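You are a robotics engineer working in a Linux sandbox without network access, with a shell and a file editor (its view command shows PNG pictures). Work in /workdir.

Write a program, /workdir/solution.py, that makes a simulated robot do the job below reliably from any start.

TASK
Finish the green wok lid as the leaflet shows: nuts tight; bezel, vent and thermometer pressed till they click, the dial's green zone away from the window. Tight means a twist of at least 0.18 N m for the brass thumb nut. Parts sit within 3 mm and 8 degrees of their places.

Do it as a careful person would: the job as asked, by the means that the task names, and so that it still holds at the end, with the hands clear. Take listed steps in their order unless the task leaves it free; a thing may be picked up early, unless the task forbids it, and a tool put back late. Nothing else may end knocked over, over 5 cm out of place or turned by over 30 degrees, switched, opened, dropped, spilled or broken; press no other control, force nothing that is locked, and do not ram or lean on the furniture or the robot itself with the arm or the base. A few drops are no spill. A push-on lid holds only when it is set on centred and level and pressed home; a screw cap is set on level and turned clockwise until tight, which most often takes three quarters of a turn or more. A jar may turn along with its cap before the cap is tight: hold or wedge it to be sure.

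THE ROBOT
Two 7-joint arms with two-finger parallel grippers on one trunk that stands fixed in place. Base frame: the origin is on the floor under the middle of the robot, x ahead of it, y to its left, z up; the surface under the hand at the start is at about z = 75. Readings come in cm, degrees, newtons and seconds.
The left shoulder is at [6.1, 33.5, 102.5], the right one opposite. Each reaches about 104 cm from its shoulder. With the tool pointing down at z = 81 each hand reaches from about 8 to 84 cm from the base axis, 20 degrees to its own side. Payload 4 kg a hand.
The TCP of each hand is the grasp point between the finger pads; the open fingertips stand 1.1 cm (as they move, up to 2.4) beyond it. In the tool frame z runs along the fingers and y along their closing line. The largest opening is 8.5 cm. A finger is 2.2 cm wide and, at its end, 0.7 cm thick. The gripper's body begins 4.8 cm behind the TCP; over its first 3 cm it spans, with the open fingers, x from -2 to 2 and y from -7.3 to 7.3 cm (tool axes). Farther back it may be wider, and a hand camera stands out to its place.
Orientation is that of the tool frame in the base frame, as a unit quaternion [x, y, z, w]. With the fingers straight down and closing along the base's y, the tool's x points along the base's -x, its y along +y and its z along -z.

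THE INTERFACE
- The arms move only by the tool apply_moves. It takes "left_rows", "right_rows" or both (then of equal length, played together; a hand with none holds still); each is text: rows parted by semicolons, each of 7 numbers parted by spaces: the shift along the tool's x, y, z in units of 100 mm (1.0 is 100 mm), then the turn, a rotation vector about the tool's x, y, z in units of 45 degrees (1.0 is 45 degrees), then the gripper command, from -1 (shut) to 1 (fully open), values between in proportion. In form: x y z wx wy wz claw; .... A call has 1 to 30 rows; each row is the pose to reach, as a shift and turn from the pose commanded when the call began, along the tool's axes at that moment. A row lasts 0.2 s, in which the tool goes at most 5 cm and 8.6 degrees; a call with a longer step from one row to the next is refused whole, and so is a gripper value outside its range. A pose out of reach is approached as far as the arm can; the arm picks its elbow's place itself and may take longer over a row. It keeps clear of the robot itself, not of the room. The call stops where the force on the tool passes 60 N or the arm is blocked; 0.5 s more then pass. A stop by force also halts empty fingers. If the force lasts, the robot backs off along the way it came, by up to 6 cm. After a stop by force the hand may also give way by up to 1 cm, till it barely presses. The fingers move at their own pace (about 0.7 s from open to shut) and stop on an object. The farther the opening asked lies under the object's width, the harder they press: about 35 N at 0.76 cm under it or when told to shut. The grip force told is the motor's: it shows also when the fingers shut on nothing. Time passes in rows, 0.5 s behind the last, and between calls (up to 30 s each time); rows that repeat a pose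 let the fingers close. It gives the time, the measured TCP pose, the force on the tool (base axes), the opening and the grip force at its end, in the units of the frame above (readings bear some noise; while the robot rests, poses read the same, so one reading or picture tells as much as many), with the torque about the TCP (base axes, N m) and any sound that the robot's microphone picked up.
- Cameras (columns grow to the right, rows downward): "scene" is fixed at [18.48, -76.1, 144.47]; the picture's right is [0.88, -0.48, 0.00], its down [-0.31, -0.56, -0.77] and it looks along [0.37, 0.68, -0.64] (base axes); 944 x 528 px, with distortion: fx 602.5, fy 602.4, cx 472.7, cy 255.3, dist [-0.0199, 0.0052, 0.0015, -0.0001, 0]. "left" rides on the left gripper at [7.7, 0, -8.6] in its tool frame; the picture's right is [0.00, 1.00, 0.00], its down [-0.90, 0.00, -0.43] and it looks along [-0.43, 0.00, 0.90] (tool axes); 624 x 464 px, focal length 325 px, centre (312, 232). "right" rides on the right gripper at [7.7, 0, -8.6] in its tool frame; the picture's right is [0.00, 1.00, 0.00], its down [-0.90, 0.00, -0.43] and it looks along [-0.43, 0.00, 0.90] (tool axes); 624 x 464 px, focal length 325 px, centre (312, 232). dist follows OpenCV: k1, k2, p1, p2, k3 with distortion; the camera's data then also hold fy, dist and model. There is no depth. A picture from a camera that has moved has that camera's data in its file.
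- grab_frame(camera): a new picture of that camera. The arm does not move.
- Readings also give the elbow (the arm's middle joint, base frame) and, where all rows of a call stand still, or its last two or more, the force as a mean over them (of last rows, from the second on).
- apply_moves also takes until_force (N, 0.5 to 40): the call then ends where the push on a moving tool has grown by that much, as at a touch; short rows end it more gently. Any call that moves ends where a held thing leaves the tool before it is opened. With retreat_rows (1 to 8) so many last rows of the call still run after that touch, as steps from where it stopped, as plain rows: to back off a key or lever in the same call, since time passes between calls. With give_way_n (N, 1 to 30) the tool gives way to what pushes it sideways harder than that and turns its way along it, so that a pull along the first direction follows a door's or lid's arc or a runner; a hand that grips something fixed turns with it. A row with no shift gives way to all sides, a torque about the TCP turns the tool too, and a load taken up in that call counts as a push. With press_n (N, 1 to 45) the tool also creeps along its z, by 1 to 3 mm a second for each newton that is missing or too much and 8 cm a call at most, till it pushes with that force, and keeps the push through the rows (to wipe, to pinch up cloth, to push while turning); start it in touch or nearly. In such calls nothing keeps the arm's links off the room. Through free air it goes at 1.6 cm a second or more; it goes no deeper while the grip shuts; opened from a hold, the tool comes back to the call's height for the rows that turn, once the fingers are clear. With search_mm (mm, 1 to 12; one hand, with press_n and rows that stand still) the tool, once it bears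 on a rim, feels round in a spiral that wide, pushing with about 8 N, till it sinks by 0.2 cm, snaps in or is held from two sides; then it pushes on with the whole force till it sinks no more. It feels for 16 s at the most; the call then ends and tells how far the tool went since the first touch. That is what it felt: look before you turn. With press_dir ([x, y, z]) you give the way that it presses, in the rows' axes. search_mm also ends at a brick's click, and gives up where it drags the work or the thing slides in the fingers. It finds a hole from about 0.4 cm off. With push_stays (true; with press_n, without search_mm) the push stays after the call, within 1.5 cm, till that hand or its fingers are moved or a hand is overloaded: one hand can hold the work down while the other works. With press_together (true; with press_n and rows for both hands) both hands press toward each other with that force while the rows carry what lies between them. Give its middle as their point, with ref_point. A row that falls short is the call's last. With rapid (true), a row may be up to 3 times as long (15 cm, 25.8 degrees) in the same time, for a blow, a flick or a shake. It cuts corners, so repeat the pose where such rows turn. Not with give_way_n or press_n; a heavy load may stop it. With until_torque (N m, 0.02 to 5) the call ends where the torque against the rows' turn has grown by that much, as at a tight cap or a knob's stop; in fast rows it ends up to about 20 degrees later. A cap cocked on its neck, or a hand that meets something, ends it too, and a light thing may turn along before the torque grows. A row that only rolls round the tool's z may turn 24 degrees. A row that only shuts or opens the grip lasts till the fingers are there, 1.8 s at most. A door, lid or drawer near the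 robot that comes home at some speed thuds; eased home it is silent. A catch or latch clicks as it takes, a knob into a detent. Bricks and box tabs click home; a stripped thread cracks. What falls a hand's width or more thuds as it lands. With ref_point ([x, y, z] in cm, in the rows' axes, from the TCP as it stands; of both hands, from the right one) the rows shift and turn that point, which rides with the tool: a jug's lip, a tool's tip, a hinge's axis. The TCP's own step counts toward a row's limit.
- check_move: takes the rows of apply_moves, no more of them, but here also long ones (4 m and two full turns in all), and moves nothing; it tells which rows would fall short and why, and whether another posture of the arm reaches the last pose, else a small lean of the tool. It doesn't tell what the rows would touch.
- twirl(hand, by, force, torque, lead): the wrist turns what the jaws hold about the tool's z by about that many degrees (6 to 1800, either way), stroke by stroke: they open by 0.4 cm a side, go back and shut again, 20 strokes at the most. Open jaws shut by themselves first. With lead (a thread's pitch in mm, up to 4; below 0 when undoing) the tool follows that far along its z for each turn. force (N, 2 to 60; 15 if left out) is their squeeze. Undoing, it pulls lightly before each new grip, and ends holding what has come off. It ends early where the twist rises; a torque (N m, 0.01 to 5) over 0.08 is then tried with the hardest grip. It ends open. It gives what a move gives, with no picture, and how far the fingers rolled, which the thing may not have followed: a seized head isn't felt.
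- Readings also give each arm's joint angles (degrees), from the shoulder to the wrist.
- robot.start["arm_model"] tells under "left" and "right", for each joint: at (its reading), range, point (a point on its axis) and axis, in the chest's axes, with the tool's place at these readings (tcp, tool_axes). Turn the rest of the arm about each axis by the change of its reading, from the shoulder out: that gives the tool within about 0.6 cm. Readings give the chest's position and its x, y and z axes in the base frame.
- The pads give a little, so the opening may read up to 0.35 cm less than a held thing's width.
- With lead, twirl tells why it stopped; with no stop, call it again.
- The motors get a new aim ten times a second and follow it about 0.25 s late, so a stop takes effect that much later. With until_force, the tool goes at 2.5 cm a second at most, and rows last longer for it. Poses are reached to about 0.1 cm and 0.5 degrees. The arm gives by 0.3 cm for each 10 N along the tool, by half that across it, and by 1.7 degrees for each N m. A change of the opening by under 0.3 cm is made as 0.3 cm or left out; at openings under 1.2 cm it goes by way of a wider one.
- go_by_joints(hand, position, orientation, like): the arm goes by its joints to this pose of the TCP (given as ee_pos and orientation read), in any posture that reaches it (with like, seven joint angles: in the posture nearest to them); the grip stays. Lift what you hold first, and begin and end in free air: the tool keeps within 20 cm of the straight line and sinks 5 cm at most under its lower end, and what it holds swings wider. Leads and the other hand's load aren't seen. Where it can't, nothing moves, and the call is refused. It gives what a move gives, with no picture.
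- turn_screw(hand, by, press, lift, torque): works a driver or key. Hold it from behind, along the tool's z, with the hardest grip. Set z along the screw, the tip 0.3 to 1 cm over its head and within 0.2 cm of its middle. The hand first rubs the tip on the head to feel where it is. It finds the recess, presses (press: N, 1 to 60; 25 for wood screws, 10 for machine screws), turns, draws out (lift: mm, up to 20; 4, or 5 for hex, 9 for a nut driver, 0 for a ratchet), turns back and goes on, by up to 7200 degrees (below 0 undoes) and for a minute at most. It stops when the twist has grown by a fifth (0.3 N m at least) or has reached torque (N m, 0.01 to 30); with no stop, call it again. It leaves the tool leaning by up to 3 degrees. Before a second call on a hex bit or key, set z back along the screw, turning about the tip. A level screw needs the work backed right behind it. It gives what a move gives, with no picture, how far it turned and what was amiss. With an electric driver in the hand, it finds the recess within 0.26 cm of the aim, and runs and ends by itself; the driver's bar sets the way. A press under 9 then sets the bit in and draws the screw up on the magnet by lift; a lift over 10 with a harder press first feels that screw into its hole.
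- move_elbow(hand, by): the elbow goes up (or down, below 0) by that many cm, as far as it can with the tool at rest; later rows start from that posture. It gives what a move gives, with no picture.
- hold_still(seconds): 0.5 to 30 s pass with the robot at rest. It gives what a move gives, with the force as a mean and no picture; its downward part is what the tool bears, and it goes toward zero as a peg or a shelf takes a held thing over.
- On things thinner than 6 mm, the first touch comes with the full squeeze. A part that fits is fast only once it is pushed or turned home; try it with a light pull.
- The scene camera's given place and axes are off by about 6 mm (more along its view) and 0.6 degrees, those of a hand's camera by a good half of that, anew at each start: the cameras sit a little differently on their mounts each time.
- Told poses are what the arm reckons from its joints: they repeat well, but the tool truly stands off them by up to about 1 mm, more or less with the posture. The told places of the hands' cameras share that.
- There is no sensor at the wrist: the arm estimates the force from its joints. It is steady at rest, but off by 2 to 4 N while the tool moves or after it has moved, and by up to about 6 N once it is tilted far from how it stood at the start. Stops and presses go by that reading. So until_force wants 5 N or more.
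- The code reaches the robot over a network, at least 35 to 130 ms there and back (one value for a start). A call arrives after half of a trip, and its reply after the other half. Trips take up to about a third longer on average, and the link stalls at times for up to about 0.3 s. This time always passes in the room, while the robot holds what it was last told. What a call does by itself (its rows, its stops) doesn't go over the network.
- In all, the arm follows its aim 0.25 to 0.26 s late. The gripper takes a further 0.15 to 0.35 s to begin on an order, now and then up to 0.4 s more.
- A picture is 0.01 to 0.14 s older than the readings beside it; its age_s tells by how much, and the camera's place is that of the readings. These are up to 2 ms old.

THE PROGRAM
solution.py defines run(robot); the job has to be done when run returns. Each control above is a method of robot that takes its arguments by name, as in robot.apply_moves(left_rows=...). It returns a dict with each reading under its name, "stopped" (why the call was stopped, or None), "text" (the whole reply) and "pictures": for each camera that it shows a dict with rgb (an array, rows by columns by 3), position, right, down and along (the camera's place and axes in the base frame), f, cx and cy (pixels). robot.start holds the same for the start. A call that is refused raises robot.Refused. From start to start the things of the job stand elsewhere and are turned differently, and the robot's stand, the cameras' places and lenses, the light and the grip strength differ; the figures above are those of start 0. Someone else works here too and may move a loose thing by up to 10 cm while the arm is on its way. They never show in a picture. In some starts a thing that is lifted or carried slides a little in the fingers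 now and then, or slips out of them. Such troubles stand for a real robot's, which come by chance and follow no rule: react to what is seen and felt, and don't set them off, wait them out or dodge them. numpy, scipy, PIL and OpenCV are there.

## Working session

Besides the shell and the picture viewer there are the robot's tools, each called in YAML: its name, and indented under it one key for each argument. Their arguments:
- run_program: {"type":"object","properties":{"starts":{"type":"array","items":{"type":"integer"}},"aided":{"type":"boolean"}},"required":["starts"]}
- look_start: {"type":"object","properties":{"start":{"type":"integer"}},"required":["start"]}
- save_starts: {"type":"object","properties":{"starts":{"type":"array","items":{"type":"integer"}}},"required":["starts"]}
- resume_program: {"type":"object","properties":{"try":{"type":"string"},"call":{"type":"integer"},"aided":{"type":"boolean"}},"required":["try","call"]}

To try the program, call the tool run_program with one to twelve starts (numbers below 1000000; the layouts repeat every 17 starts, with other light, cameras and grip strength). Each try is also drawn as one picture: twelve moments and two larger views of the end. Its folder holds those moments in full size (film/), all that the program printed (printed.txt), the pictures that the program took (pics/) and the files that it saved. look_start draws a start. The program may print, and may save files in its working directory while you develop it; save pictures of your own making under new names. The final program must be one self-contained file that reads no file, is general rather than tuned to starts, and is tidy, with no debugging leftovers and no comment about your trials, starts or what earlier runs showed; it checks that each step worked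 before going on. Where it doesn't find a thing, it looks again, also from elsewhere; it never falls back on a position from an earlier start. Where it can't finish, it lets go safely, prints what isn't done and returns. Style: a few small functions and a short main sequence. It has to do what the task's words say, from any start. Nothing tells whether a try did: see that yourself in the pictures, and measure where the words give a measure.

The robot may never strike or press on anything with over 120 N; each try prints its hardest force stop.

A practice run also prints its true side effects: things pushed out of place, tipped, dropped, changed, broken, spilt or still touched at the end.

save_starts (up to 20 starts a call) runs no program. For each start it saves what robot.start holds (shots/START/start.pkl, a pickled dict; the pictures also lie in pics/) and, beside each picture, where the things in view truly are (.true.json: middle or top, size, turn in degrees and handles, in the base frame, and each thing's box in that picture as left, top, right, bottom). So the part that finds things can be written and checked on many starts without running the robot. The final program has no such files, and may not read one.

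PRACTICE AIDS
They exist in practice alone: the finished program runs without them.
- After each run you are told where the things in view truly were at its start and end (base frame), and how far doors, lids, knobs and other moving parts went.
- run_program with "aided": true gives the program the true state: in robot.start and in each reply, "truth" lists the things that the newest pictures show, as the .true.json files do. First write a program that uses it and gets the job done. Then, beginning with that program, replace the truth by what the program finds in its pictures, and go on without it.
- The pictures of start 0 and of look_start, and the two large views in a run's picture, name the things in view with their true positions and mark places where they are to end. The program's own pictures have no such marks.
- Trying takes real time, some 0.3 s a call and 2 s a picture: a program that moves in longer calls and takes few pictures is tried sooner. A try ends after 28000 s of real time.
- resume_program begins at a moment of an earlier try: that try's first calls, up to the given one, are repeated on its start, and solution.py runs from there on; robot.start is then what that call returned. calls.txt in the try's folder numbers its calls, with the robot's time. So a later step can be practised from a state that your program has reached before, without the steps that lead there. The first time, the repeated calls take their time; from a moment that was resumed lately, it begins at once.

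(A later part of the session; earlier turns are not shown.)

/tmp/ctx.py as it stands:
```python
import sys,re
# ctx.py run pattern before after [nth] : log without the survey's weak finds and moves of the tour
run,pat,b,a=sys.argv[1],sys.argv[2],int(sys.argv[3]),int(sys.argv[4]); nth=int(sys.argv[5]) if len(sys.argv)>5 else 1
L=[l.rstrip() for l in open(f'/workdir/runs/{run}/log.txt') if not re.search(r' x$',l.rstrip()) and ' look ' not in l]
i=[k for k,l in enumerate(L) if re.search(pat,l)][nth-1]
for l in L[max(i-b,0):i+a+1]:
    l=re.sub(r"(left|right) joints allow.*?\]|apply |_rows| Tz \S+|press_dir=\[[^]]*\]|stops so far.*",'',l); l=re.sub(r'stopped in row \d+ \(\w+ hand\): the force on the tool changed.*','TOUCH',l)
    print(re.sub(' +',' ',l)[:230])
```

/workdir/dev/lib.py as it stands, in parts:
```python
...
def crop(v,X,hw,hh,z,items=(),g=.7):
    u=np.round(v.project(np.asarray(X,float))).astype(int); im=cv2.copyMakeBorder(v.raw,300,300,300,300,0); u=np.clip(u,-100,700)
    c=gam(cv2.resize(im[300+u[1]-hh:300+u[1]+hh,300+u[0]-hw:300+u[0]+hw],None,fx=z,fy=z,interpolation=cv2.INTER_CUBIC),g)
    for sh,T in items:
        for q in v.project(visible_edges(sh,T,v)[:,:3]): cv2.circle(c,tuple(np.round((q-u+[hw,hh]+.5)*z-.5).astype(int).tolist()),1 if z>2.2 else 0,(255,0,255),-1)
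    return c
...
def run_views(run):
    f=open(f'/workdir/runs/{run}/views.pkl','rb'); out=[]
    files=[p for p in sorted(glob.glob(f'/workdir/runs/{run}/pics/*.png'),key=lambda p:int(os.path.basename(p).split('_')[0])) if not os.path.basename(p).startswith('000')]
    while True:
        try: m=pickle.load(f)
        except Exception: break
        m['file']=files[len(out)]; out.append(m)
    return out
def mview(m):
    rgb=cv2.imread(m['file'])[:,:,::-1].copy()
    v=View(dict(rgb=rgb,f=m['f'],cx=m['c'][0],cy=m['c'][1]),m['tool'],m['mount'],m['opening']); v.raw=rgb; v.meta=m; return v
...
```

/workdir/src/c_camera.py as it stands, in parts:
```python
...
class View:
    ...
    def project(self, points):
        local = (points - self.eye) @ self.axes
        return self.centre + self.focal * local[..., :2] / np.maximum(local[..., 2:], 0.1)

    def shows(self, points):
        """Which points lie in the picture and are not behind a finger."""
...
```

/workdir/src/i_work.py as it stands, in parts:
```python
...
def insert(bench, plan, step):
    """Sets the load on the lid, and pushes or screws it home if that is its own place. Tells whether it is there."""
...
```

```bash
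cd /workdir; for s in 86 87 92 91 85 97; do echo "=== $s"; grep -E "TESTDROP|SETBACK|scrutinised|===== fetch|FAILED|DONE|END" runs/018_start$s/log.txt | cut -c1-170 | tail -22; done
```

```text
=== 86
===== fetch washer left cost 0.5 from [ 41.41 -23.99  75.01] ax[ 0. -0.] h0.0 held [-0.    0.    2.48] ax[-0.  0.] h-120.0 leans 0 0
TESTDROP washer
SETBACK washer the washer was let fall for the test
DONE washer
===== fetch washer right cost 20.9 from [ 86.36 -39.85  75.  ] ax[-0. -0.] h-0.0 held [ 0.55 -0.    2.83] ax[-28.65  -0.  ] h-126.0 leans 30 30
SETBACK washer the right arm did not get through: it fell short
===== fetch washer right cost 16.9 from [ 86.4  -39.79  75.  ] ax[-0.  0.] h0.0 held [0.55 0.   2.83] ax[-28.65  -0.  ] h-126.0 leans 30 30
SETBACK washer the washer has left the fingers
DONE washer
===== fetch shield right cost 2.2 from [ 70.82 -36.4   76.2 ] ax[ 0. -0.] h90.0 held [-0.    0.    2.17] ax[ 0. -0.] h-0.0 leans 0 0
TESTDROP shield
SETBACK shield the shield was let fall for the test
SETBACK shield the shield cannot be taken
scrutinised shield 1.56 [63.38 -9.81 79.47] ax[-0.01 -0.03] h91.2 tilt 0 False
SETBACK shield the shield cannot be taken
scrutinised shield 1.65 [63.39 -9.8  79.48] ax[-0.02  0.01] h91.3 tilt 0 False
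SETBACK shield the shield cannot be taken
SETBACK shield the shield cannot be taken
scrutinised shield 1.65 [63.39 -9.83 79.48] ax[-0.02  0.01] h91.3 tilt 0 False
SETBACK shield the shield cannot be taken
FAILED shield
=== 87
===== fetch washer right cost 2.9 from [ 74.9  -36.89  75.  ] ax[-0. -0.] h-0.0 held [-0.42  0.    2.63] ax[ 9.95 -0.  ] h-0.0 leans 10 10
TESTDROP washer
SETBACK washer the washer was let fall for the test
===== fetch washer right cost 3.1 from [ 61.85 -30.92  75.  ] ax[0. 0.] h-0.0 held [-0.42 -0.    2.63] ax[9.95 0.  ] h30.4 leans 10 10
DONE washer
scrutinised washer 1.34 [ 60.22 -11.53  76.28] ax[ -1.65 -57.28] h-1.7 tilt 90 True
===== fetch washer right cost 17.9 from [ 60.22 -11.53  76.28] ax[ -1.65 -57.28] h-1.7 held [-0.5   0.    2.58] ax[-28.65  -0.  ] h90.0 leans 60 30
TESTDROP washer
SETBACK washer the washer was let fall for the test
===== fetch washer right cost 7.0 from [ 62.34 -10.76  75.37] ax[ -0.41 -18.25] h-0.0 held [0.42 0.   2.73] ax[-9.95  0.  ] h78.8 leans 9 10
DONE washer
===== fetch shield right cost 6.5 from [ 75.92 -21.48  76.21] ax[-0.   -0.01] h90.0 held [0.   0.   2.17] ax[-0.    4.99] h-0.0 leans 5 5
TESTDROP shield
SETBACK shield the shield was let fall for the test
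SETBACK shield the shield cannot be taken
SETBACK shield the shield cannot be taken
SETBACK shield the shield cannot be taken
SETBACK shield the shield cannot be taken
SETBACK shield the shield cannot be taken
FAILED shield
=== 92
===== fetch washer right cost 0.8 from [ 54.79 -23.79  74.98] ax[ 0. -0.] h0.0 held [0.   0.   2.63] ax[-0.  0.] h-10.0 leans 0 0
TESTDROP washer
SETBACK washer the washer was let fall for the test
===== fetch washer right cost 0.8 from [ 54.69 -23.84  74.98] ax[0.01 0.  ] h-0.0 held [ 0.   -0.    2.63] ax[0. 0.] h100.0 leans 0 0
DONE washer
===== fetch washer right cost 6.5 from [ 82.4  -26.24  74.98] ax[-0. -0.] h-0.0 held [ 0.84 -0.    2.61] ax[-19.6  -0. ] h-128.3 leans 20 20
TESTDROP washer
SETBACK washer the washer was let fall for the test
scrutinised washer 1.55 [52.17  3.29 79.87] ax[-14.14  12.12] h1.4 tilt 19 False
===== fetch washer right cost 3.4 from [52.17  3.29 79.87] ax[-14.14  12.12] h1.4 held [-0.28  0.    2.63] ax[-9.95 -0.  ] h-0.4 leans 13 10
DONE washer
===== fetch shield right cost 2.7 from [ 75.17 -21.27  76.18] ax[0. 0.] h88.9 held [0.   0.   2.17] ax[ 0. -0.] h-0.0 leans 0 0
TESTDROP shield
SETBACK shield the shield was let fall for the test
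SETBACK shield the shield cannot be taken
SETBACK shield the shield cannot be taken
scrutinised shield 1.68 [52.74  0.96 80.16] ax[-0.   -0.01] h90.6 tilt 0 False
SETBACK shield the shield cannot be taken
scrutinised shield 1.69 [52.7   0.97 80.15] ax[ 0.02 -0.05] h90.7 tilt 0 False
SETBACK shield the shield cannot be taken
SETBACK shield the shield cannot be taken
FAILED shield
=== 91
SETBACK shield the shield cannot be taken
SETBACK shield the shield cannot be taken
===== fetch shield right cost 5.8 from [ 70.05 -16.53  75.01] ax[0.   0.01] h111.3 held [ 0.6  -0.    2.42] ax[ 0. -0.] h-180.0 leans 0 0
DONE shield
===== fetch post left cost 3.3 from [76.83 14.05 75.01] ax[-0.01 -0.01] h-0.0 held [-0.36 -0.    4.31] ax[9.95 0.  ] h-40.4 leans 10 10
TESTDROP post
SETBACK post the post was let fall for the test
DONE post
===== fetch post right cost 3.3 from [ 75.73 -11.1   74.98] ax[-0.01 -0.01] h-0.0 held [-0.36  0.    3.56] ax[9.95 0.  ] h-0.0 leans 10 10
TESTDROP post
SETBACK post the post was let fall for the test
===== fetch post right cost 3.3 from [ 76.42 -12.44  74.98] ax[-0.01  0.  ] h0.0 held [-0.36  0.    3.56] ax[9.95 0.  ] h10.2 leans 10 10
DONE post
===== fetch bar right cost 1.4 from [ 78.04 -34.28  75.01] ax[ 0.01 -0.  ] h167.1 held [-0.14 -0.    3.  ] ax[ 9.95 -0.  ] h180.0 leans 10 10
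TESTDROP bar
SETBACK bar the bar was let fall for the test
SETBACK bar the bar cannot be taken
SETBACK bar the bar cannot be taken
SETBACK bar the bar cannot be taken
SETBACK bar the bar cannot be taken
SETBACK bar the bar cannot be taken
FAILED bar
=== 85
SETBACK shield the shield was let fall for the test
===== fetch shield right cost 2.9 from [ 75.91 -31.52  76.21] ax[-0.  0.] h90.2 held [-0.    0.    2.17] ax[ 0. -0.] h-0.0 leans 0 0
DONE shield
===== fetch post left cost 3.3 from [ 42.83 -25.51  74.99] ax[-0.  0.] h0.0 held [-0.36 -0.    3.56] ax[9.95 0.  ] h-99.9 leans 10 10
TESTDROP post
SETBACK post the post was let fall for the test
===== fetch post left cost 3.3 from [ 42.6  -25.08  74.99] ax[0. 0.] h-0.0 held [-0.36  0.    3.56] ax[9.95 0.  ] h-20.3 leans 10 10
DONE post
===== fetch post right cost 2.0 from [ 47.84 -43.66  75.  ] ax[-0. -0.] h-0.0 held [-0.    0.    4.34] ax[0. 0.] h-90.0 leans 0 0
TESTDROP post
SETBACK post the post was let fall for the test
===== fetch post right cost 2.0 from [ 51.48 -34.41  74.99] ax[0.01 0.01] h-0.0 held [ 0.   -0.    4.34] ax[-0. -0.] h-100.0 leans 0 0
DONE post
===== fetch bar right cost 0.8 from [ 62.88 -36.26  75.01] ax[0.   0.01] h124.6 held [-0.   -0.    2.51] ax[ 0. -0.] h-180.0 leans 0 0
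TESTDROP bar
SETBACK bar the bar was let fall for the test
SETBACK bar the bar cannot be taken
SETBACK bar the bar cannot be taken
SETBACK bar the bar cannot be taken
SETBACK bar the bar cannot be taken
SETBACK bar the bar cannot be taken
FAILED bar
=== 97
===== fetch seal left cost 1.4 from [58.1  33.37 76.8 ] ax[-0.  0.] h0.0 held [-0.    1.88  2.5 ] ax[ 0. -0.] h30.0 leans 0 0
DONE seal
===== fetch pane left cost 0.5 from [65.84 33.51 76.79] ax[0. 0.] h-0.0 held [0.   0.   2.28] ax[-0.  0.] h30.0 leans 0 0
DONE pane
===== fetch bezel left cost 6.0 from [52.52 43.53 74.98] ax[-0.04  0.02] h0.0 held [ 0.   -0.    2.09] ax[ 0. -0.] h-10.0 leans 0 0
TESTDROP bezel
SETBACK bezel the bezel was let fall for the test
scrutinised bezel 1.26 [61.66  7.28 79.49] ax[-0.03  0.04] h0.0 tilt 0 False
===== fetch bezel left cost 6.5 from [61.66  7.28 79.49] ax[-0.03  0.04] h0.0 held [0.   0.   2.09] ax[-0. -0.] h-110.0 leans 0 0
DONE bezel
===== fetch thermometer left cost 0.7 from [62.17 26.24 75.77] ax[-0.   -0.01] h144.1 held [ 0.  -0.   4.9] ax[0. 0.] h-90.0 leans 0 0
TESTDROP thermometer
SETBACK thermometer the thermometer was let fall for the test
SETBACK thermometer the thermometer cannot be taken
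SETBACK thermometer the thermometer cannot be taken
SETBACK thermometer the thermometer cannot be taken
SETBACK thermometer the thermometer cannot be taken
SETBACK thermometer the thermometer cannot be taken
FAILED thermometer
```

```bash
cd /workdir; cat > /tmp/last.py <<'E'
import sys; sys.path.insert(0,'/workdir/dev')
from lib import *
tiles=[]
for run,pt in eval(sys.argv[1]):
    ms=run_views(run)[-14:]
    vs=[mview(m) for m in ms]
    pt=np.array(pt,float)
    vs=[v for v in vs if v.shows(pt[None])[0]]
    vs.sort(key=lambda v: np.linalg.norm(v.eye-pt)+np.linalg.norm(v.project(pt)-v.centre)/15)
    tiles.append(np.hstack([crop(v,pt,130,100,1.7) for v in (vs+vs)[:3]]))
cv2.imwrite('/workdir/v/a.png',np.vstack(tiles)[:,:,::-1])
E
for s in 86 87 92 91 85 97; do echo "== $s"; tail -60 runs/018_start$s/log.txt | grep -E "survey|  (shield|bar|thermometer) " | tail -4 | cut -c1-150; done
python3 /tmp/last.py "[('018_start86',(63.4,-9.8,80)),('018_start85',(58.5,-16.9,77)),('018_start97',(60.8,27.6,78))]"
```

```text
== 86
survey lid 0.62 [60.52 -9.85 74.99] ax[-0.01 -0.01] h-88.6 board 0.64 [60.21 14.42 75.  ] ax[-0.01 -0.  ] h-0.1
    thermometer 1.56 [41.89 24.19 75.01] ax[-0.01  0.01] h-144.3 sure 
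    shield 1.54 [63.43 -9.84 79.51] ax[-0.   -0.02] h91.6  
    bar 1.45 [ 61.68 -33.8   74.97] ax[-0.02  0.01] h99.7 sure 
== 87
survey lid 0.57 [67.32  2.55 74.99] ax[-0.01 -0.  ] h-85.2 board 0.53 [65.33 29.56 74.99] ax[-0. -0.] h-0.0
    thermometer 1.54 [62.43 26.93 75.78] ax[-0.  0.] h-167.4 sure 
    shield 1.53 [70.34  1.73 79.5 ] ax[ 0.   -0.01] h96.0  
    bar 1.44 [ 64.87 -17.28  74.97] ax[-0.01  0.  ] h-0.8 sure 
== 92
    shield 1.72 [52.68  0.95 80.2 ] ax[-0.  0.] h90.7  
    bar 1.70 [ 68.05 -19.45  75.  ] ax[-0. -0.] h87.3 sure 
    thermometer 1.46 [68.65  8.74 75.04] ax[-0.   -0.01] h-65.8 sure 
    shield 0.85 [ 89.03 -47.86  75.  ] ax[-0.  0.] h-0.3  x
== 91
survey lid 0.61 [50.65  1.82 74.99] ax[0.02 0.02] h-173.7 board 0.56 [65.26 29.58 75.  ] ax[-0.01 -0.  ] h0.1
    thermometer 1.49 [74.63 42.39 75.01] ax[-0.  0.] h-13.6 sure 
    bar 1.18 [50.97 -1.52 79.5 ] ax[ 0.04 -0.02] h5.6  
    thermometer 0.80 [66.4  32.71 80.41] ax[0.01 0.  ] h0.0  x
== 85
    bar 1.06 [ 58.77 -16.92  75.48] ax[ 0.01 -0.  ] h138.4  
survey lid 0.51 [67.9  -5.96 75.  ] ax[-0.01  0.01] h-87.4 board 0.50 [65.36 19.54 74.99] ax[-0.   -0.01] h0.0
    thermometer 1.49 [45.09  8.25 74.95] ax[-0.01  0.  ] h-43.3 sure 
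    bar 1.06 [ 58.78 -16.84  75.5 ] ax[0. 0.] h140.0  
== 97
    thermometer 0.91 [62.02 26.41 77.8 ] ax[-41.49  39.52] h-133.6  x
    thermometer 0.90 [ 75.76 -16.27  78.6 ] ax[0.02 0.02] h0.0  x
    thermometer 0.88 [ 75.77 -26.54  78.6 ] ax[ 0.02 -0.01] h-0.0  x
    shield 0.86 [ 90.41 -48.07  75.  ] ax[-0.  0.] h-0.1  xTraceback (most recent call last):
  File "/tmp/last.py", line 11, in <module>
    cv2.imwrite('/workdir/v/a.png',np.vstack(tiles)[:,:,::-1])
                                   ~~~~~~~~~^^^^^^^
    return _nx.concatenate(arrs, 0, dtype=dtype, casting=casting)
           ~~~~~~~~~~~~~~~^^^^^^^^^^^^^^^^^^^^^^^^^^^^^^^^^^^^^^^
ValueError: all the input array dimensions except for the concatenation axis must match exactly, but along dimension 1, the array at index 0 has size 1326 and the array at index 2 has size 884
```

View /workdir/v/a.png

```text
The path /workdir/v/a.png does not exist. Please provide a valid path.
```

```bash
cd /workdir; sed -i 's/(vs+vs)\[:3\]/(vs*3)[:3]/' /tmp/last.py; python3 /tmp/last.py "[('018_start86',(63.4,-9.8,80)),('018_start85',(58.5,-16.9,77)),('018_start97',(60.8,27.6,78)),('018_start91',(51,-1.5,81))]"
```

```text
(no output)
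```

View /workdir/v/a.png

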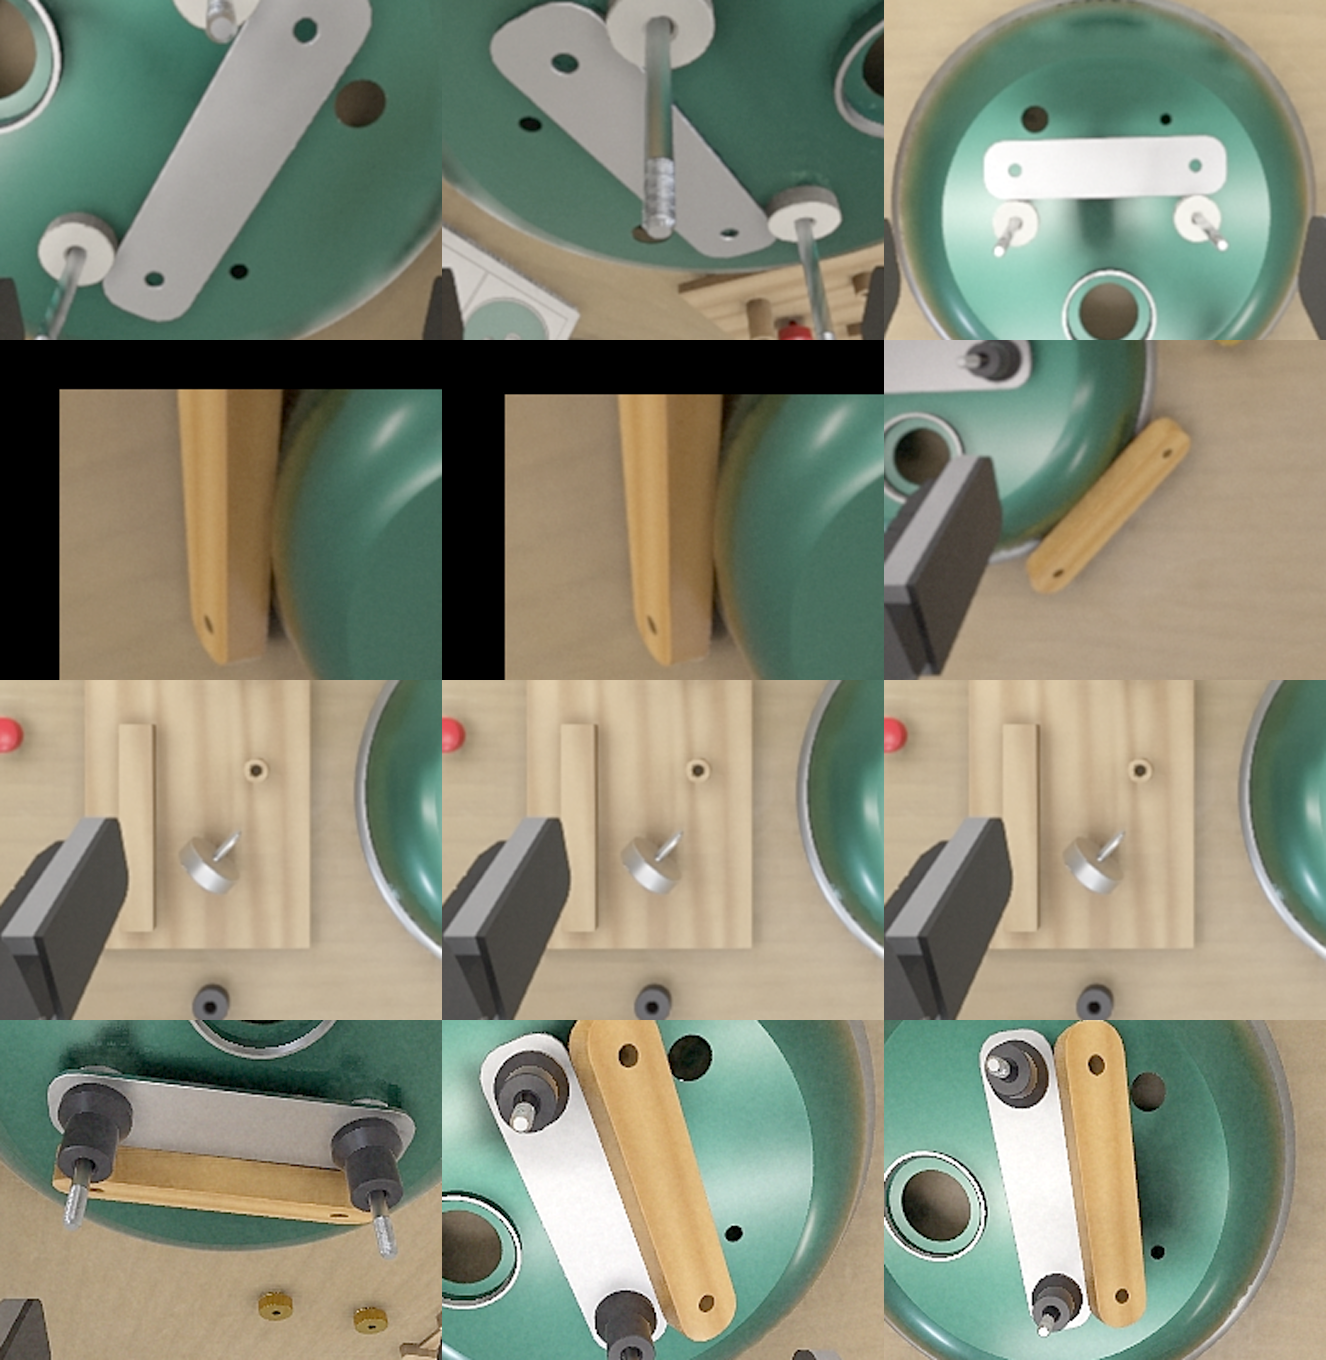

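```bash
cd /workdir; for s in 95 89 88 100; do echo "=== $s"; grep -E "TESTDROP|SETBACK|scrutinised|===== fetch|FAILED|DONE|END|route|in place|after |held " runs/018_start$s/log.txt | cut -c1-190 | tail -32; done
```

```text
=== 95
TESTDROP bezel
SETBACK bezel the bezel was let fall for the test
in place? met 0.56 colour 0.69 [ 0.04 -0.01  0.18] ax[0.03 0.66] h0.0 4 [0.52 0.56 0.33 0.14]
in place? met 0.56 colour 0.69 [ 0.05 -0.01  0.18] ax[-0.    0.65] h0.0 4 [0.52 0.56 0.33 0.14]
in place? met 0.72 colour 0.77 [-0.02  0.06 -0.08] ax[-0.2   0.68] h0.0 4 [0.72 0.62 0.46 0.19]
DONE bezel
===== fetch thermometer left cost 1.6 from [80.06 24.71 75.02] ax[ 0. -0.] h-128.4 held [-0.51 -0.    5.01] ax[ 9.95 -0.  ] h119.6 leans 10 10
held thermometer met 0.71 best 0 0.00 moved [-0.02 -0.   -0.03] [-0.22 -0.52  0.24] w 3.93
route seat cost 0.7 drop 0.00 lean 11
TESTDROP thermometer
SETBACK thermometer the thermometer was let fall for the test
in place? met 0.06 colour -0.01 [-0.24  0.23  0.33] ax[ 8.76 -7.95] h92.2 90 [ 0.03  0.03  0.04  0.02  0.04  0.04  0.02 -0.  ]
scrutinised thermometer 1.31 [69.2   4.47 75.13] ax[42.27 15.83] h127.9 tilt 52 True
===== fetch thermometer left cost 57.5 from [69.2   4.47 75.13] ax[42.27 15.83] h127.9 held [-2.26 -0.    3.7 ] ax[43.89 -0.  ] h-115.8 leans 8 50
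held thermometer met 0.70 best 0 0.00 moved [ 0.02 -0.01  0.02] [ 0.35  1.39 -0.44] w 3.99
route hole cost 6.1 drop 0.00 lean 49
held thermometer met 0.72 best 0 0.00 moved [0.03 0.   0.31] [0.03 3.37 0.03] w 3.99
held thermometer met 0.72 best 0 0.00 moved [ 0.04 -0.    0.05] [-0.01  1.13  0.03] w 3.99
after lower: left 0.89 lateral [0.02 0.03]
in place? met 0.16 colour 0.14 [-0.24 -0.24  0.  ] ax[8.07 7.29] h-131.6 90 [0.11 0.1  0.08 0.08 0.07 0.07 0.06 0.07]
SETBACK thermometer the thermometer is not on its place
in place? met 0.16 colour -0.05 [0.26 0.26 0.04] ax[-7.97 -7.87] h-75.1 90 [0.1  0.1  0.1  0.08 0.07 0.07 0.08 0.06]
SETBACK thermometer the thermometer is not to be seen
in place? met 0.15 colour -0.04 [0.24 0.25 0.01] ax[-7.74 -7.3 ] h-71.0 90 [0.11 0.09 0.09 0.08 0.07 0.07 0.06 0.06]
SETBACK thermometer the thermometer is not to be seen
in place? met 0.15 colour -0.05 [0.24 0.25 0.03] ax[-7.71 -7.47] h-74.0 90 [0.1  0.1  0.09 0.09 0.08 0.07 0.06 0.06]
scrutinised thermometer 0.50 [ 57.23 -18.7   79.71] ax[28.56 34.98] h164.9 tilt 52 False
SETBACK thermometer the thermometer is not where it seemed to be
in place? met 0.12 colour 0.11 [0.22 0.26 0.62] ax[-8.37 -7.67] h-156.9 90 [0.09 0.1  0.08 0.07 0.08 0.08 0.09 0.07]
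SETBACK thermometer the thermometer is not to be seen
in place? met 0.16 colour -0.04 [0.25 0.27 0.06] ax[-7.91 -7.86] h-73.9 90 [0.11 0.09 0.09 0.09 0.09 0.08 0.06 0.05]
FAILED thermometer
=== 89
after push: left -0.00 True
in place? met 0.79 colour 0.62 [ 0.01 -0.    0.13] ax[0.61 0.57] h-0.8 10 [0.78 0.79 0.2  0.17 0.19 0.16 0.1  0.11]
DONE thermometer
===== fetch grommet left cost 2.3 from [65.73 36.44 75.  ] ax[0.   0.01] h-0.0 held [-0.    0.    3.14] ax[0. 0.] h-20.0 leans 0 0
TESTDROP grommet
SETBACK grommet the grommet was let fall for the test
===== fetch grommet left cost 2.6 from [65.81 36.52 75.  ] ax[ 0. -0.] h0.0 held [ 0.   -0.    3.14] ax[0. 0.] h-20.0 leans 0 0
held grommet met 0.62 best 0 0.00 moved [ 0.06 -0.01 -0.01] [-0.08  0.56  0.  ] w 2.3
route seat cost 2.5 drop 0.07 lean 1
held grommet met 0.64 best 0 0.00 moved [ 0.02  0.   -0.01] [-0.03  0.46 -0.  ] w 2.3
held grommet met 0.62 best 0 0.00 moved [ 0.01  0.   -0.02] [-0.03 -0.34  0.  ] w 2.3
after lower: left 0.16 lateral [ 0.05 -0.04]
after push: left -0.05 True
in place? met 0.72 colour 0.85 [ 0.01 -0.01 -0.02] ax[-0.73 -0.06] h-0.0 4 [0.72 0.69 0.33 0.19]
DONE grommet
===== fetch valve left cost 2.3 from [57.97 34.   74.98] ax[0. 0.] h-0.0 held [0.   0.   3.31] ax[ 0. -0.] h-0.0 leans 0 0
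SETBACK valve the fingers did not get the valve
===== fetch valve right cost 62.2 from [49.99 39.28 76.99] ax[-0.  0.] h0.0 held [0.58 0.   1.46] ax[-43.89  -0.  ] h29.5 leans 50 40
held valve met 0.52 best 0 0.00 moved [ 0.07 -0.   -0.12] [-0.02  0.96 -0.02] w 2.41
route table cost 4.6 drop 0.00 lean 41
held valve met 0.51 best 0 0.00 moved [ 0.03 -0.   -0.03] [-0.01 -0.83 -0.01] w 2.41
scrutinised valve 1.34 [ 42.39 -14.99  76.17] ax[-57.3   -0.14] h-89.9 tilt 90 True
===== fetch valve left cost 23.5 from [ 42.39 -14.99  76.17] ax[-57.3   -0.14] h-89.9 held [-0.09 -0.    3.55] ax[-28.65  -0.  ] h81.3 leans 61 30
held valve met 0.65 best 0 0.00 moved [ 0.05 -0.01  0.02] [ 0.1   0.81 -0.06] w 2.3
route seat cost 5.1 drop 0.08 lean 31
held valve met 0.69 best 0 0.00 moved [-0.03 -0.    0.05] [ 0.16  0.06 -0.09] w 2.3
held valve met 0.71 best 0 0.00 moved [-0.02 -0.    0.03] [ 0.12 -0.14 -0.07] w 2.3
after lower: left 0.06 lateral [ 0.04 -0.05]
after push: left -0.11 True
in place? met 0.80 colour 0.93 [-0.02  0.01  0.04] ax[-1.38 -0.04] h-0.0 5 [0.8  0.67 0.2  0.3  0.08]
DONE valve
END OF TEST
=== 88
held bar met 0.57 best 0 0.00 moved [0.01 0.   0.03] [-0.13 -0.46  0.04] w 2.8
after lower: left -0.03 lateral [ 0.05 -0.03]
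in place? met 0.62 colour 0.93 [ 0.02  0.03 -0.01] ax[-0.06 -0.06] h-0.0 10 [0.62 0.6  0.38 0.31 0.27 0.18 0.17 0.13]
DONE bar
===== fetch nut right cost 1.5 from [ 63.3  -49.45  75.  ] ax[-0.  0.] h0.0 held [0.   0.   2.54] ax[-0.  0.] h-10.0 leans 0 0
held nut met 0.75 best 0 0.00 moved [ 0.02  0.   -0.05] [-0.05 -0.29 -0.  ] w 2.48
route seat cost 1.4 drop 0.03 lean 0
TESTDROP nut
SETBACK nut the nut was let fall for the test
in place? met 0.30 colour -0.05 [-0.16 -0.03  1.17] ax[-35.73   0.3 ] h0.3 85 [0.14 0.11 0.2  0.14 0.08 0.14 0.18 0.22]
===== fetch nut right cost 1.5 from [ 69.11 -29.47  75.  ] ax[-0.  0.] h0.0 held [-0.    0.    2.54] ax[0. 0.] h-90.0 leans 0 0
held nut met 0.77 best 0 0.00 moved [ 0.06  0.   -0.05] [-0.01  0.02  0.  ] w 2.56
route seat cost 1.6 drop 0.05 lean 0
held nut met 0.78 best 0 0.00 moved [ 0.03  0.   -0.02] [-0.02  0.74 -0.  ] w 2.56
held nut met 0.82 best 0 0.00 moved [ 0.   -0.   -0.01] [-0.03 -0.08  0.  ] w 2.56
after lower: left 0.66 lateral [ 0.02 -0.04]
in place? met 0.81 colour 0.68 [0.01 0.03 0.01] ax[1.64 1.03] h-0.0 5 [0.81 0.81 0.28 0.27 0.22]
DONE nut
SETBACK nut the nut is not to be seen
in place? met 0.22 colour -0.03 [ 0.3  -0.3   0.18] ax[-26.01  26.56] h7.9 85 [0.13 0.09 0.12 0.11 0.11 0.11 0.15 0.15]
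SETBACK nut the nut is not to be seen
in place? met 0.21 colour 0.00 [ 0.29 -0.25  0.47] ax[-26.74  25.54] h7.3 85 [0.13 0.1  0.12 0.09 0.09 0.1  0.14 0.13]
SETBACK nut the nut is not to be seen
in place? met 0.21 colour -0.02 [ 0.27 -0.27  0.46] ax[-25.85  25.98] h7.5 85 [0.13 0.08 0.12 0.1  0.08 0.1  0.12 0.12]
SETBACK nut the nut is not to be seen
in place? met 0.23 colour 0.07 [ 0.06 -0.05  0.91] ax[-26.86  25.8 ] h7.5 85 [0.14 0.08 0.12 0.09 0.09 0.1  0.13 0.14]
SETBACK nut the nut is not to be seen
in place? met 0.22 colour 0.04 [ 0.05 -0.04  0.89] ax[-27.01  25.03] h7.0 85 [0.13 0.09 0.11 0.1  0.12 0.11 0.12 0.14]
scrutinised nut 0.46 [68.6  58.03 76.25] ax[24.64 51.73] h154.5 tilt 90 False
SETBACK nut the nut is not where it seemed to be
in place? met 0.23 colour 0.03 [-0.31 -0.25  0.02] ax[25.02 25.17] h-6.9 85 [0.15 0.08 0.13 0.11 0.11 0.14 0.15 0.14]
FAILED nut
=== 100
SETBACK grommet the grommet was let fall for the test
===== fetch grommet left cost 66.8 from [ 50.58 -15.9   76.49] ax[0. 0.] h-0.0 held [ 0.1  -0.    1.67] ax[-43.89   0.  ] h41.9 leans 50 40
held grommet met 0.48 best 0 0.00 moved [ 0.06 -0.01 -0.1 ] [-0.01  0.98 -0.01] w 2.34
route table cost 5.5 drop 0.10 lean 41
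held grommet met 0.50 best 0 0.00 moved [ 0.    0.   -0.01] [-0.01 -0.09 -0.01] w 2.34
scrutinised grommet 1.33 [40.19 17.58 76.2 ] ax[-54.07  18.96] h-109.3 tilt 90 True
===== fetch grommet right cost 22.8 from [40.19 17.58 76.2 ] ax[-54.07  18.96] h-109.3 held [-1.5   0.    3.17] ax[43.89  0.  ] h-90.0 leans 40 50
held grommet met 0.52 best 0 0.00 moved [ 0.02  0.   -0.03] [-0.01  1.06 -0.01] w 2.42
route seat cost 10.0 drop 0.00 lean 49
held grommet met 0.65 best 0 0.00 moved [ 0.06 -0.   -0.06] [-0.05  0.93 -0.05] w 2.42
held grommet met 0.56 best 0 0.00 moved [-0.02  0.01 -0.  ] [-0.05 -0.94 -0.05] w 2.42
after lower: left 0.16 lateral [ 0.04 -0.01]
after push: left -0.09 True
in place? met 0.63 colour 0.84 [-0.01 -0.02 -0.07] ax[-0.78 -0.08] h-0.0 4 [0.63 0.57 0.46 0.38]
DONE grommet
===== fetch valve left cost 1.0 from [40.9   8.   74.99] ax[ 0. -0.] h0.0 held [-0.    0.    3.31] ax[-0.  0.] h-50.0 leans 0 0
held valve met 0.59 best 0 0.00 moved [ 0.03 -0.    0.02] [ 0.01 -0.24  0.  ] w 2.34
route seat cost 0.9 drop 0.05 lean 0
TESTDROP valve
SETBACK valve the valve was let fall for the test
in place? met 0.27 colour 0.00 [ 0.    0.   -0.04] ax[ 1.45 -1.77] h0.0 45 [0.27 0.11 0.15 0.06 0.15 0.21 0.16 0.2 ]
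SETBACK valve the valve is not to be seen
in place? met 0.29 colour -0.00 [-0.02  0.02 -0.05] ax[ 1.29 -1.77] h0.0 45 [0.29 0.12 0.16 0.04 0.12 0.24 0.19 0.2 ]
SETBACK valve the valve is not to be seen
in place? met 0.26 colour -0.01 [ 0.    0.   -0.03] ax[ 1.31 -2.09] h0.0 45 [0.26 0.1  0.17 0.04 0.13 0.23 0.2  0.2 ]
SETBACK valve the valve is not to be seen
in place? met 0.25 colour 0.00 [ 0.    0.   -0.03] ax[ 1.17 -1.31] h0.0 45 [0.25 0.11 0.12 0.06 0.09 0.21 0.19 0.19]
SETBACK valve the valve is not to be seen
in place? met 0.27 colour 0.00 [-0.01  0.01 -0.05] ax[ 1.26 -1.54] h0.0 45 [0.27 0.12 0.14 0.06 0.15 0.23 0.21 0.22]
SETBACK valve the valve is not to be seen
in place? met 0.26 colour 0.00 [ 0.    0.   -0.05] ax[ 0.67 -1.55] h0.0 45 [0.26 0.11 0.1  0.04 0.13 0.23 0.2  0.19]
FAILED valve
```

```bash
cd /workdir; python3 /tmp/ctx.py 018_start95 "not on its place" 22 2 | cut -c1-260; for s in 95 88 89; do python3 - <<E
import sys; sys.path.insert(0,'/workdir/dev')
from lib import *
ms=run_views('018_start$s')
T={}
for m in ms[-20:]:
    for t in m['truth'] or []: T[t['name'],tuple(np.round(t['centre'],0))]=t
for k,t in T.items():
    if any(n in t['name'] for n in ('thermo','nut','wok lid')): print($s,t['name'],t['centre'],t.get('tilt'),t.get('yaw'))
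E
done; python3 /tmp/ctx.py 018_start89 "did not get the valve" 12 2 | cut -c1-260;
```

```text
===== fetch thermometer left cost 57.5 from [69.2 4.47 75.13] ax[42.27 15.83] h127.9 held [-2.26 -0. 3.7 ] ax[43.89 -0. ] h-115.8 leans 8 50
 #130 t331 left=19 [71.28 5.52 83.24] F [ 0. -0. -1.] w5.00/0 q [ 12 68 -32 35 23 77 -43] | 
sighted 1.58 [-0.05 0.04 -0.01] [69.15 4.52 75.13] ax[42.5 15.04] h124.1
 #132 t332 left=4 [71.31 5.69 80.72] F [-0. -0. -1.] w5.00/0 q [ 9 68 -34 42 22 70 -39] | 
 #133 t334 left=7 until_force=7 [71.33 5.65 78.68] F [ 0. -1. -0.] w5.00/0 q [ 9 70 -33 42 23 68 -39] | 
 #134 t336 left=1 [71.32 5.65 78.74] F [-1. 0. -0.] w3.99/40 q [ 9 70 -33 42 23 68 -38] | 
 #135 t338 left=3 [71.33 5.67 82.74] F [-1. 1. -2.] w3.99/40 q [ 9 68 -35 40 24 72 -39] | 
held thermometer met 0.70 best 0 0.00 moved [ 0.02 -0.01 0.02] [ 0.35 1.39 -0.44] w 3.99
route hole cost 6.1 drop 0.00 lean 49
 #137 t341 left=14 [ 56.07 -18.14 91.22] F [ 0. -0. -0.] w3.99/41 q [ 64 67 -1 36 50 85 -102] | 
held thermometer met 0.72 best 0 0.00 moved [0.03 0. 0.31] [0.03 3.37 0.03] w 3.99
lid met 0.60 [ 60.81 -11.95 74.94] ax[0.01 0. ] h179.5
 #139 t344 left=6 [ 55.99 -18.14 85.24] F [-3. 2. -1.] w3.99/40 q [ 62 70 -4 40 50 80 -107] | 
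held thermometer met 0.72 best 0 0.00 moved [ 0.04 -0. 0.05] [-0.01 1.13 0.03] w 3.99
lid met 0.60 [ 60.81 -11.93 74.95] ax[ 0.05 -0.07] h179.6
 #141 t345 left=3 [ 56.05 -18.13 84.35] F [-1. 2. -2.] w3.97/41 q [ 62 70 -5 39 49 79 -106] | 
 #142 t347 left=6 until_force=7 [ 56.07 -18.12 83.81] F [-2. 3. 0.] w3.97/41 q [ 62 70 -4 39 49 79 -106] | TOUCH
after lower: left 0.89 lateral [0.02 0.03]
 #143 t348 left=1 [ 56.07 -18.11 83.79] F [-2. 3. -0.] w5.04/0 q [ 62 70 -4 39 49 79 -106] | 
 #144 t350 left=4 [ 56.03 -18.11 90.45] F [-0. 1. -1.] w5.04/0 q [ 62 66 -4 36 48 84 -101] | 
lid met 0.64 [ 60.81 -11.93 74.92] ax[-0.02 -0.02] h179.5
in place? met 0.16 colour 0.14 [-0.24 -0.24 0. ] ax[8.07 7.29] h-131.6 90 [0.11 0.1 0.08 0.08 0.07 0.07 0.06 0.07]
SETBACK thermometer the thermometer is not on its place
 #146 t356 left=22 [44.03 53.47 98.1 ] F [-1. 2. 0.] w5.04/0 q [-36 21 -11 94 4 66 -3] | 
 #147 t358 left=8 [ 50.09 38.01 100.99] F [-2. -1. -2.] w8.53/0 q [-20 22 -20 88 8 72 -1] | 
95 green wok lid [60.8, -12.0, 80.5] 0 180.0
95 lid thermometer [57.9, -17.3, 80.4] 38 146.0
95 brass thumb nut [41.8, -23.9, 75.7] 0 -163.0
95 brass thumb nut [40.8, -47.5, 75.7] 0 -73.0
95 eye nut [51.3, 39.4, 77.0] 0 -90.0
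95 eye nut [51.3, 53.0, 77.0] 0 -90.0
95 eye nut [51.3, 46.2, 77.0] 0 -90.0
88 green wok lid [67.5, -7.5, 80.5] 0 -89.0
88 lid thermometer [43.3, 3.4, 76.8] 0 -150.0
88 brass thumb nut [58.1, -5.4, 76.2] 90 138.0
88 brass thumb nut [67.4, -2.3, 85.6] 0 21.0
88 eye nut [61.3, 51.2, 77.0] 0 -90.0
88 eye nut [61.3, 58.0, 77.0] 0 -90.0
88 eye nut [61.3, 44.4, 77.0] 0 -90.0
89 green wok lid [66.2, 1.9, 80.5] 0 -84.0
89 lid thermometer [72.2, -1.1, 78.9] 0 -84.0
89 brass thumb nut [51.1, -41.4, 75.7] 0 142.0
89 brass thumb nut [54.0, -34.6, 75.7] 0 37.0
89 wok lid leaflet [94.4, -7.0, 88.3] 0 -89.0
89 eye nut [56.3, 49.4, 77.0] 0 -90.0
89 eye nut [56.3, 56.2, 77.0] 0 -90.0
in place? met 0.72 colour 0.85 [ 0.01 -0.01 -0.02] ax[-0.73 -0.06] h-0.0 4 [0.72 0.69 0.33 0.19]
DONE grommet
===== fetch valve left cost 2.3 from [57.97 34. 74.98] ax[0. 0.] h-0.0 held [0. 0. 3.31] ax[ 0. -0.] h-0.0 leans 0 0
 #364 t947 left=14 [57.98 34.06 82.79] F [-1. 0. 1.] w3.38/0 q [-22 48 -37 87 33 56 -24] | 
sighted 1.63 [ 0.02 0. -0. ] [57.99 34. 74.98] ax[0. 0.] h-0.0
 #366 t949 left=4 [57.96 33.96 80.31] F [-0. -1. 2.] w3.38/0 q [-22 50 -36 89 34 53 -26] | 
 #367 t951 left=7 until_force=7 [58.05 33.96 78.25] F [-1. 1. 0.] w3.38/0 q [-21 52 -35 89 35 50 -26] | 
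 #368 t952 left=1 [58.04 33.96 78.24] F [-1. 1. 0.] w0.00/28 q [-21 52 -35 89 35 50 -26] | 
 #369 t954 left=1 [58.04 33.96 78.24] F [-1. 1. 0.] w3.38/0 q [-21 52 -35 89 35 50 -26] | 
 #370 t955 left=2 until_force=7 [58.05 34.01 78.08] F [-2. 1. 3.] w3.38/0 q [-21 52 -34 89 35 50 -26] | 
 #371 t956 left=1 [57.99 34.01 77.81] F [ 0. -1. 0.] w0.00/28 q [-21 52 -34 89 35 50 -26] | 
 #372 t958 left=1 [58. 34.12 77.75] F [1. 3. 0.] w3.38/0 q [-21 52 -34 90 35 50 -26] | 
SETBACK valve the fingers did not get the valve
 #373 t961 left=15 [43.93 53.42 98.13] F [ 0. -0. 1.] w3.38/0 q [-55 25 -38 93 16 68 -15] | 
 #374 t964 left=9 [ 45.87 30.97 100.93] F [-1. 1. 3.] w8.53/0 q [-33 22 -50 95 18 72 -20] | 
```

```bash
cd /workdir; cp -r src src_old4; cat /tmp/sub.py; cat /tmp/chain.py; grep -h -B3 "after lower" runs/016_*/log.txt | grep -A3 -E "lid met" | grep "after lower" | awk '{print $4}' | sort -n | uniq -c | tail -30
```

```text
def sub(f,a,b):
    f='/workdir/src/'+[x for x in __import__('os').listdir('/workdir/src') if x.startswith(f+'_')][0]
    s=open(f).read(); assert s.count(a)==1,(f,a,s.count(a)); open(f,'w').write(s.replace(a,b))
def cut(f,a,z,b):
    f='/workdir/src/'+[x for x in __import__('os').listdir('/workdir/src') if x.startswith(f+'_')][0]
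    s=open(f).read(); assert s.count(a)==1,(f,a,s.count(a)); i=s.index(a); j=s.index(z,i+1) if z else len(s); open(f,'w').write(s[:i]+b+s[j:])
exec(open('dev/lib.py').read())
import random
def note(*a): pass
rng=np.random.default_rng(int(sys.argv[1])); N=int(sys.argv[2]); only=sys.argv[3:] 
W={}
cases=[(i,r) for i,s in enumerate(STEPS) if i not in (7,10,13) for r in KINDS[s.name].rests if r and (not only or s.name in only)]
for n in range(N):
    s=int(rng.integers(17)); i,rest=cases[n%len(cases)]; step=STEPS[i]
    if s not in W: W[s]=world(s)
    arms,fix,parts=W[s]
    b=Bench.__new__(Bench); b.arms=arms; b.done=STEPS[:i]; b.lid=Thing('lid',fix[0].where,1); b.lid.shape=b.assembly; b.fixtures={f.name:f for f in fix[1:]}
    w=b.wanted[1:]; b.parts=[]
    for p in parts:
        if p.name in w: w.remove(p.name); b.parts.append(Thing(p.name,p.where,0.5))
    rel=b.relief(); sh=SHAPES[step.name]
    while True:
        pt=np.array([rng.uniform(36,80),rng.uniform(-42,42),75])
        where=resting(sh,turn(UP,rng.uniform(0,360))@turn([1,0,0],rest),pt,Relief([]))
        if rel.under(apply(where,sh.points))[:,1].max()<=75: break
    part=Thing(step.name,where,2,sure=True); others=b.parts; out=[]; t=time.time()
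    for move in range(6):
        b.parts=[p for p in others if p.name!=step.name]+[part]
        try: plan=plan_fetch(b,step)
        except Setback as e: out.append('DEAD'); break
        b.parts.remove(part); plan.arm.load=plan.load
        try: r=route(b,plan.arm,step)
        except Setback: out.append('NOROUTE'); plan.arm.load=None; break
        plan.arm.load=None; end=r.place@plan.load.held
        out.append('%s%.0f:%s(%.0f/%.0f)'%(plan.arm.side[0],plan.cost%50,'seat' if r.goal.step is step else 'hole' if r.goal.step else '%.0f@%.0f'%(tilt(end),heading(end[:3,2])),leans(plan.pick),leans(r.place)))
        if r.goal.step is step: break
        part=Thing(step.name,end,2,sure=True)
    else: out.append('LOOP')
    print(s,step.name,rest,pt[:2].round(0),'%.0f'%heading(where[:3,2]),' '.join(out),'%.0fs'%(time.time()-t),flush=True)
      2 0.54
      4 0.55
      1 0.57
      1 0.58
      2 0.59
      1 0.60
      1 0.62
      2 0.63
      2 0.64
      1 0.65
      2 0.66
      1 0.68
      2 0.69
      2 0.70
      1 0.71
      2 0.72
      1 0.78
      1 0.85
      1 1.15
      1 1.22
      1 1.26
      1 1.28
      1 1.32
      1 1.38
      1 1.59
      1 5.25
      1 6.07
      1 6.13
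      1 6.16
      1 6.17
```

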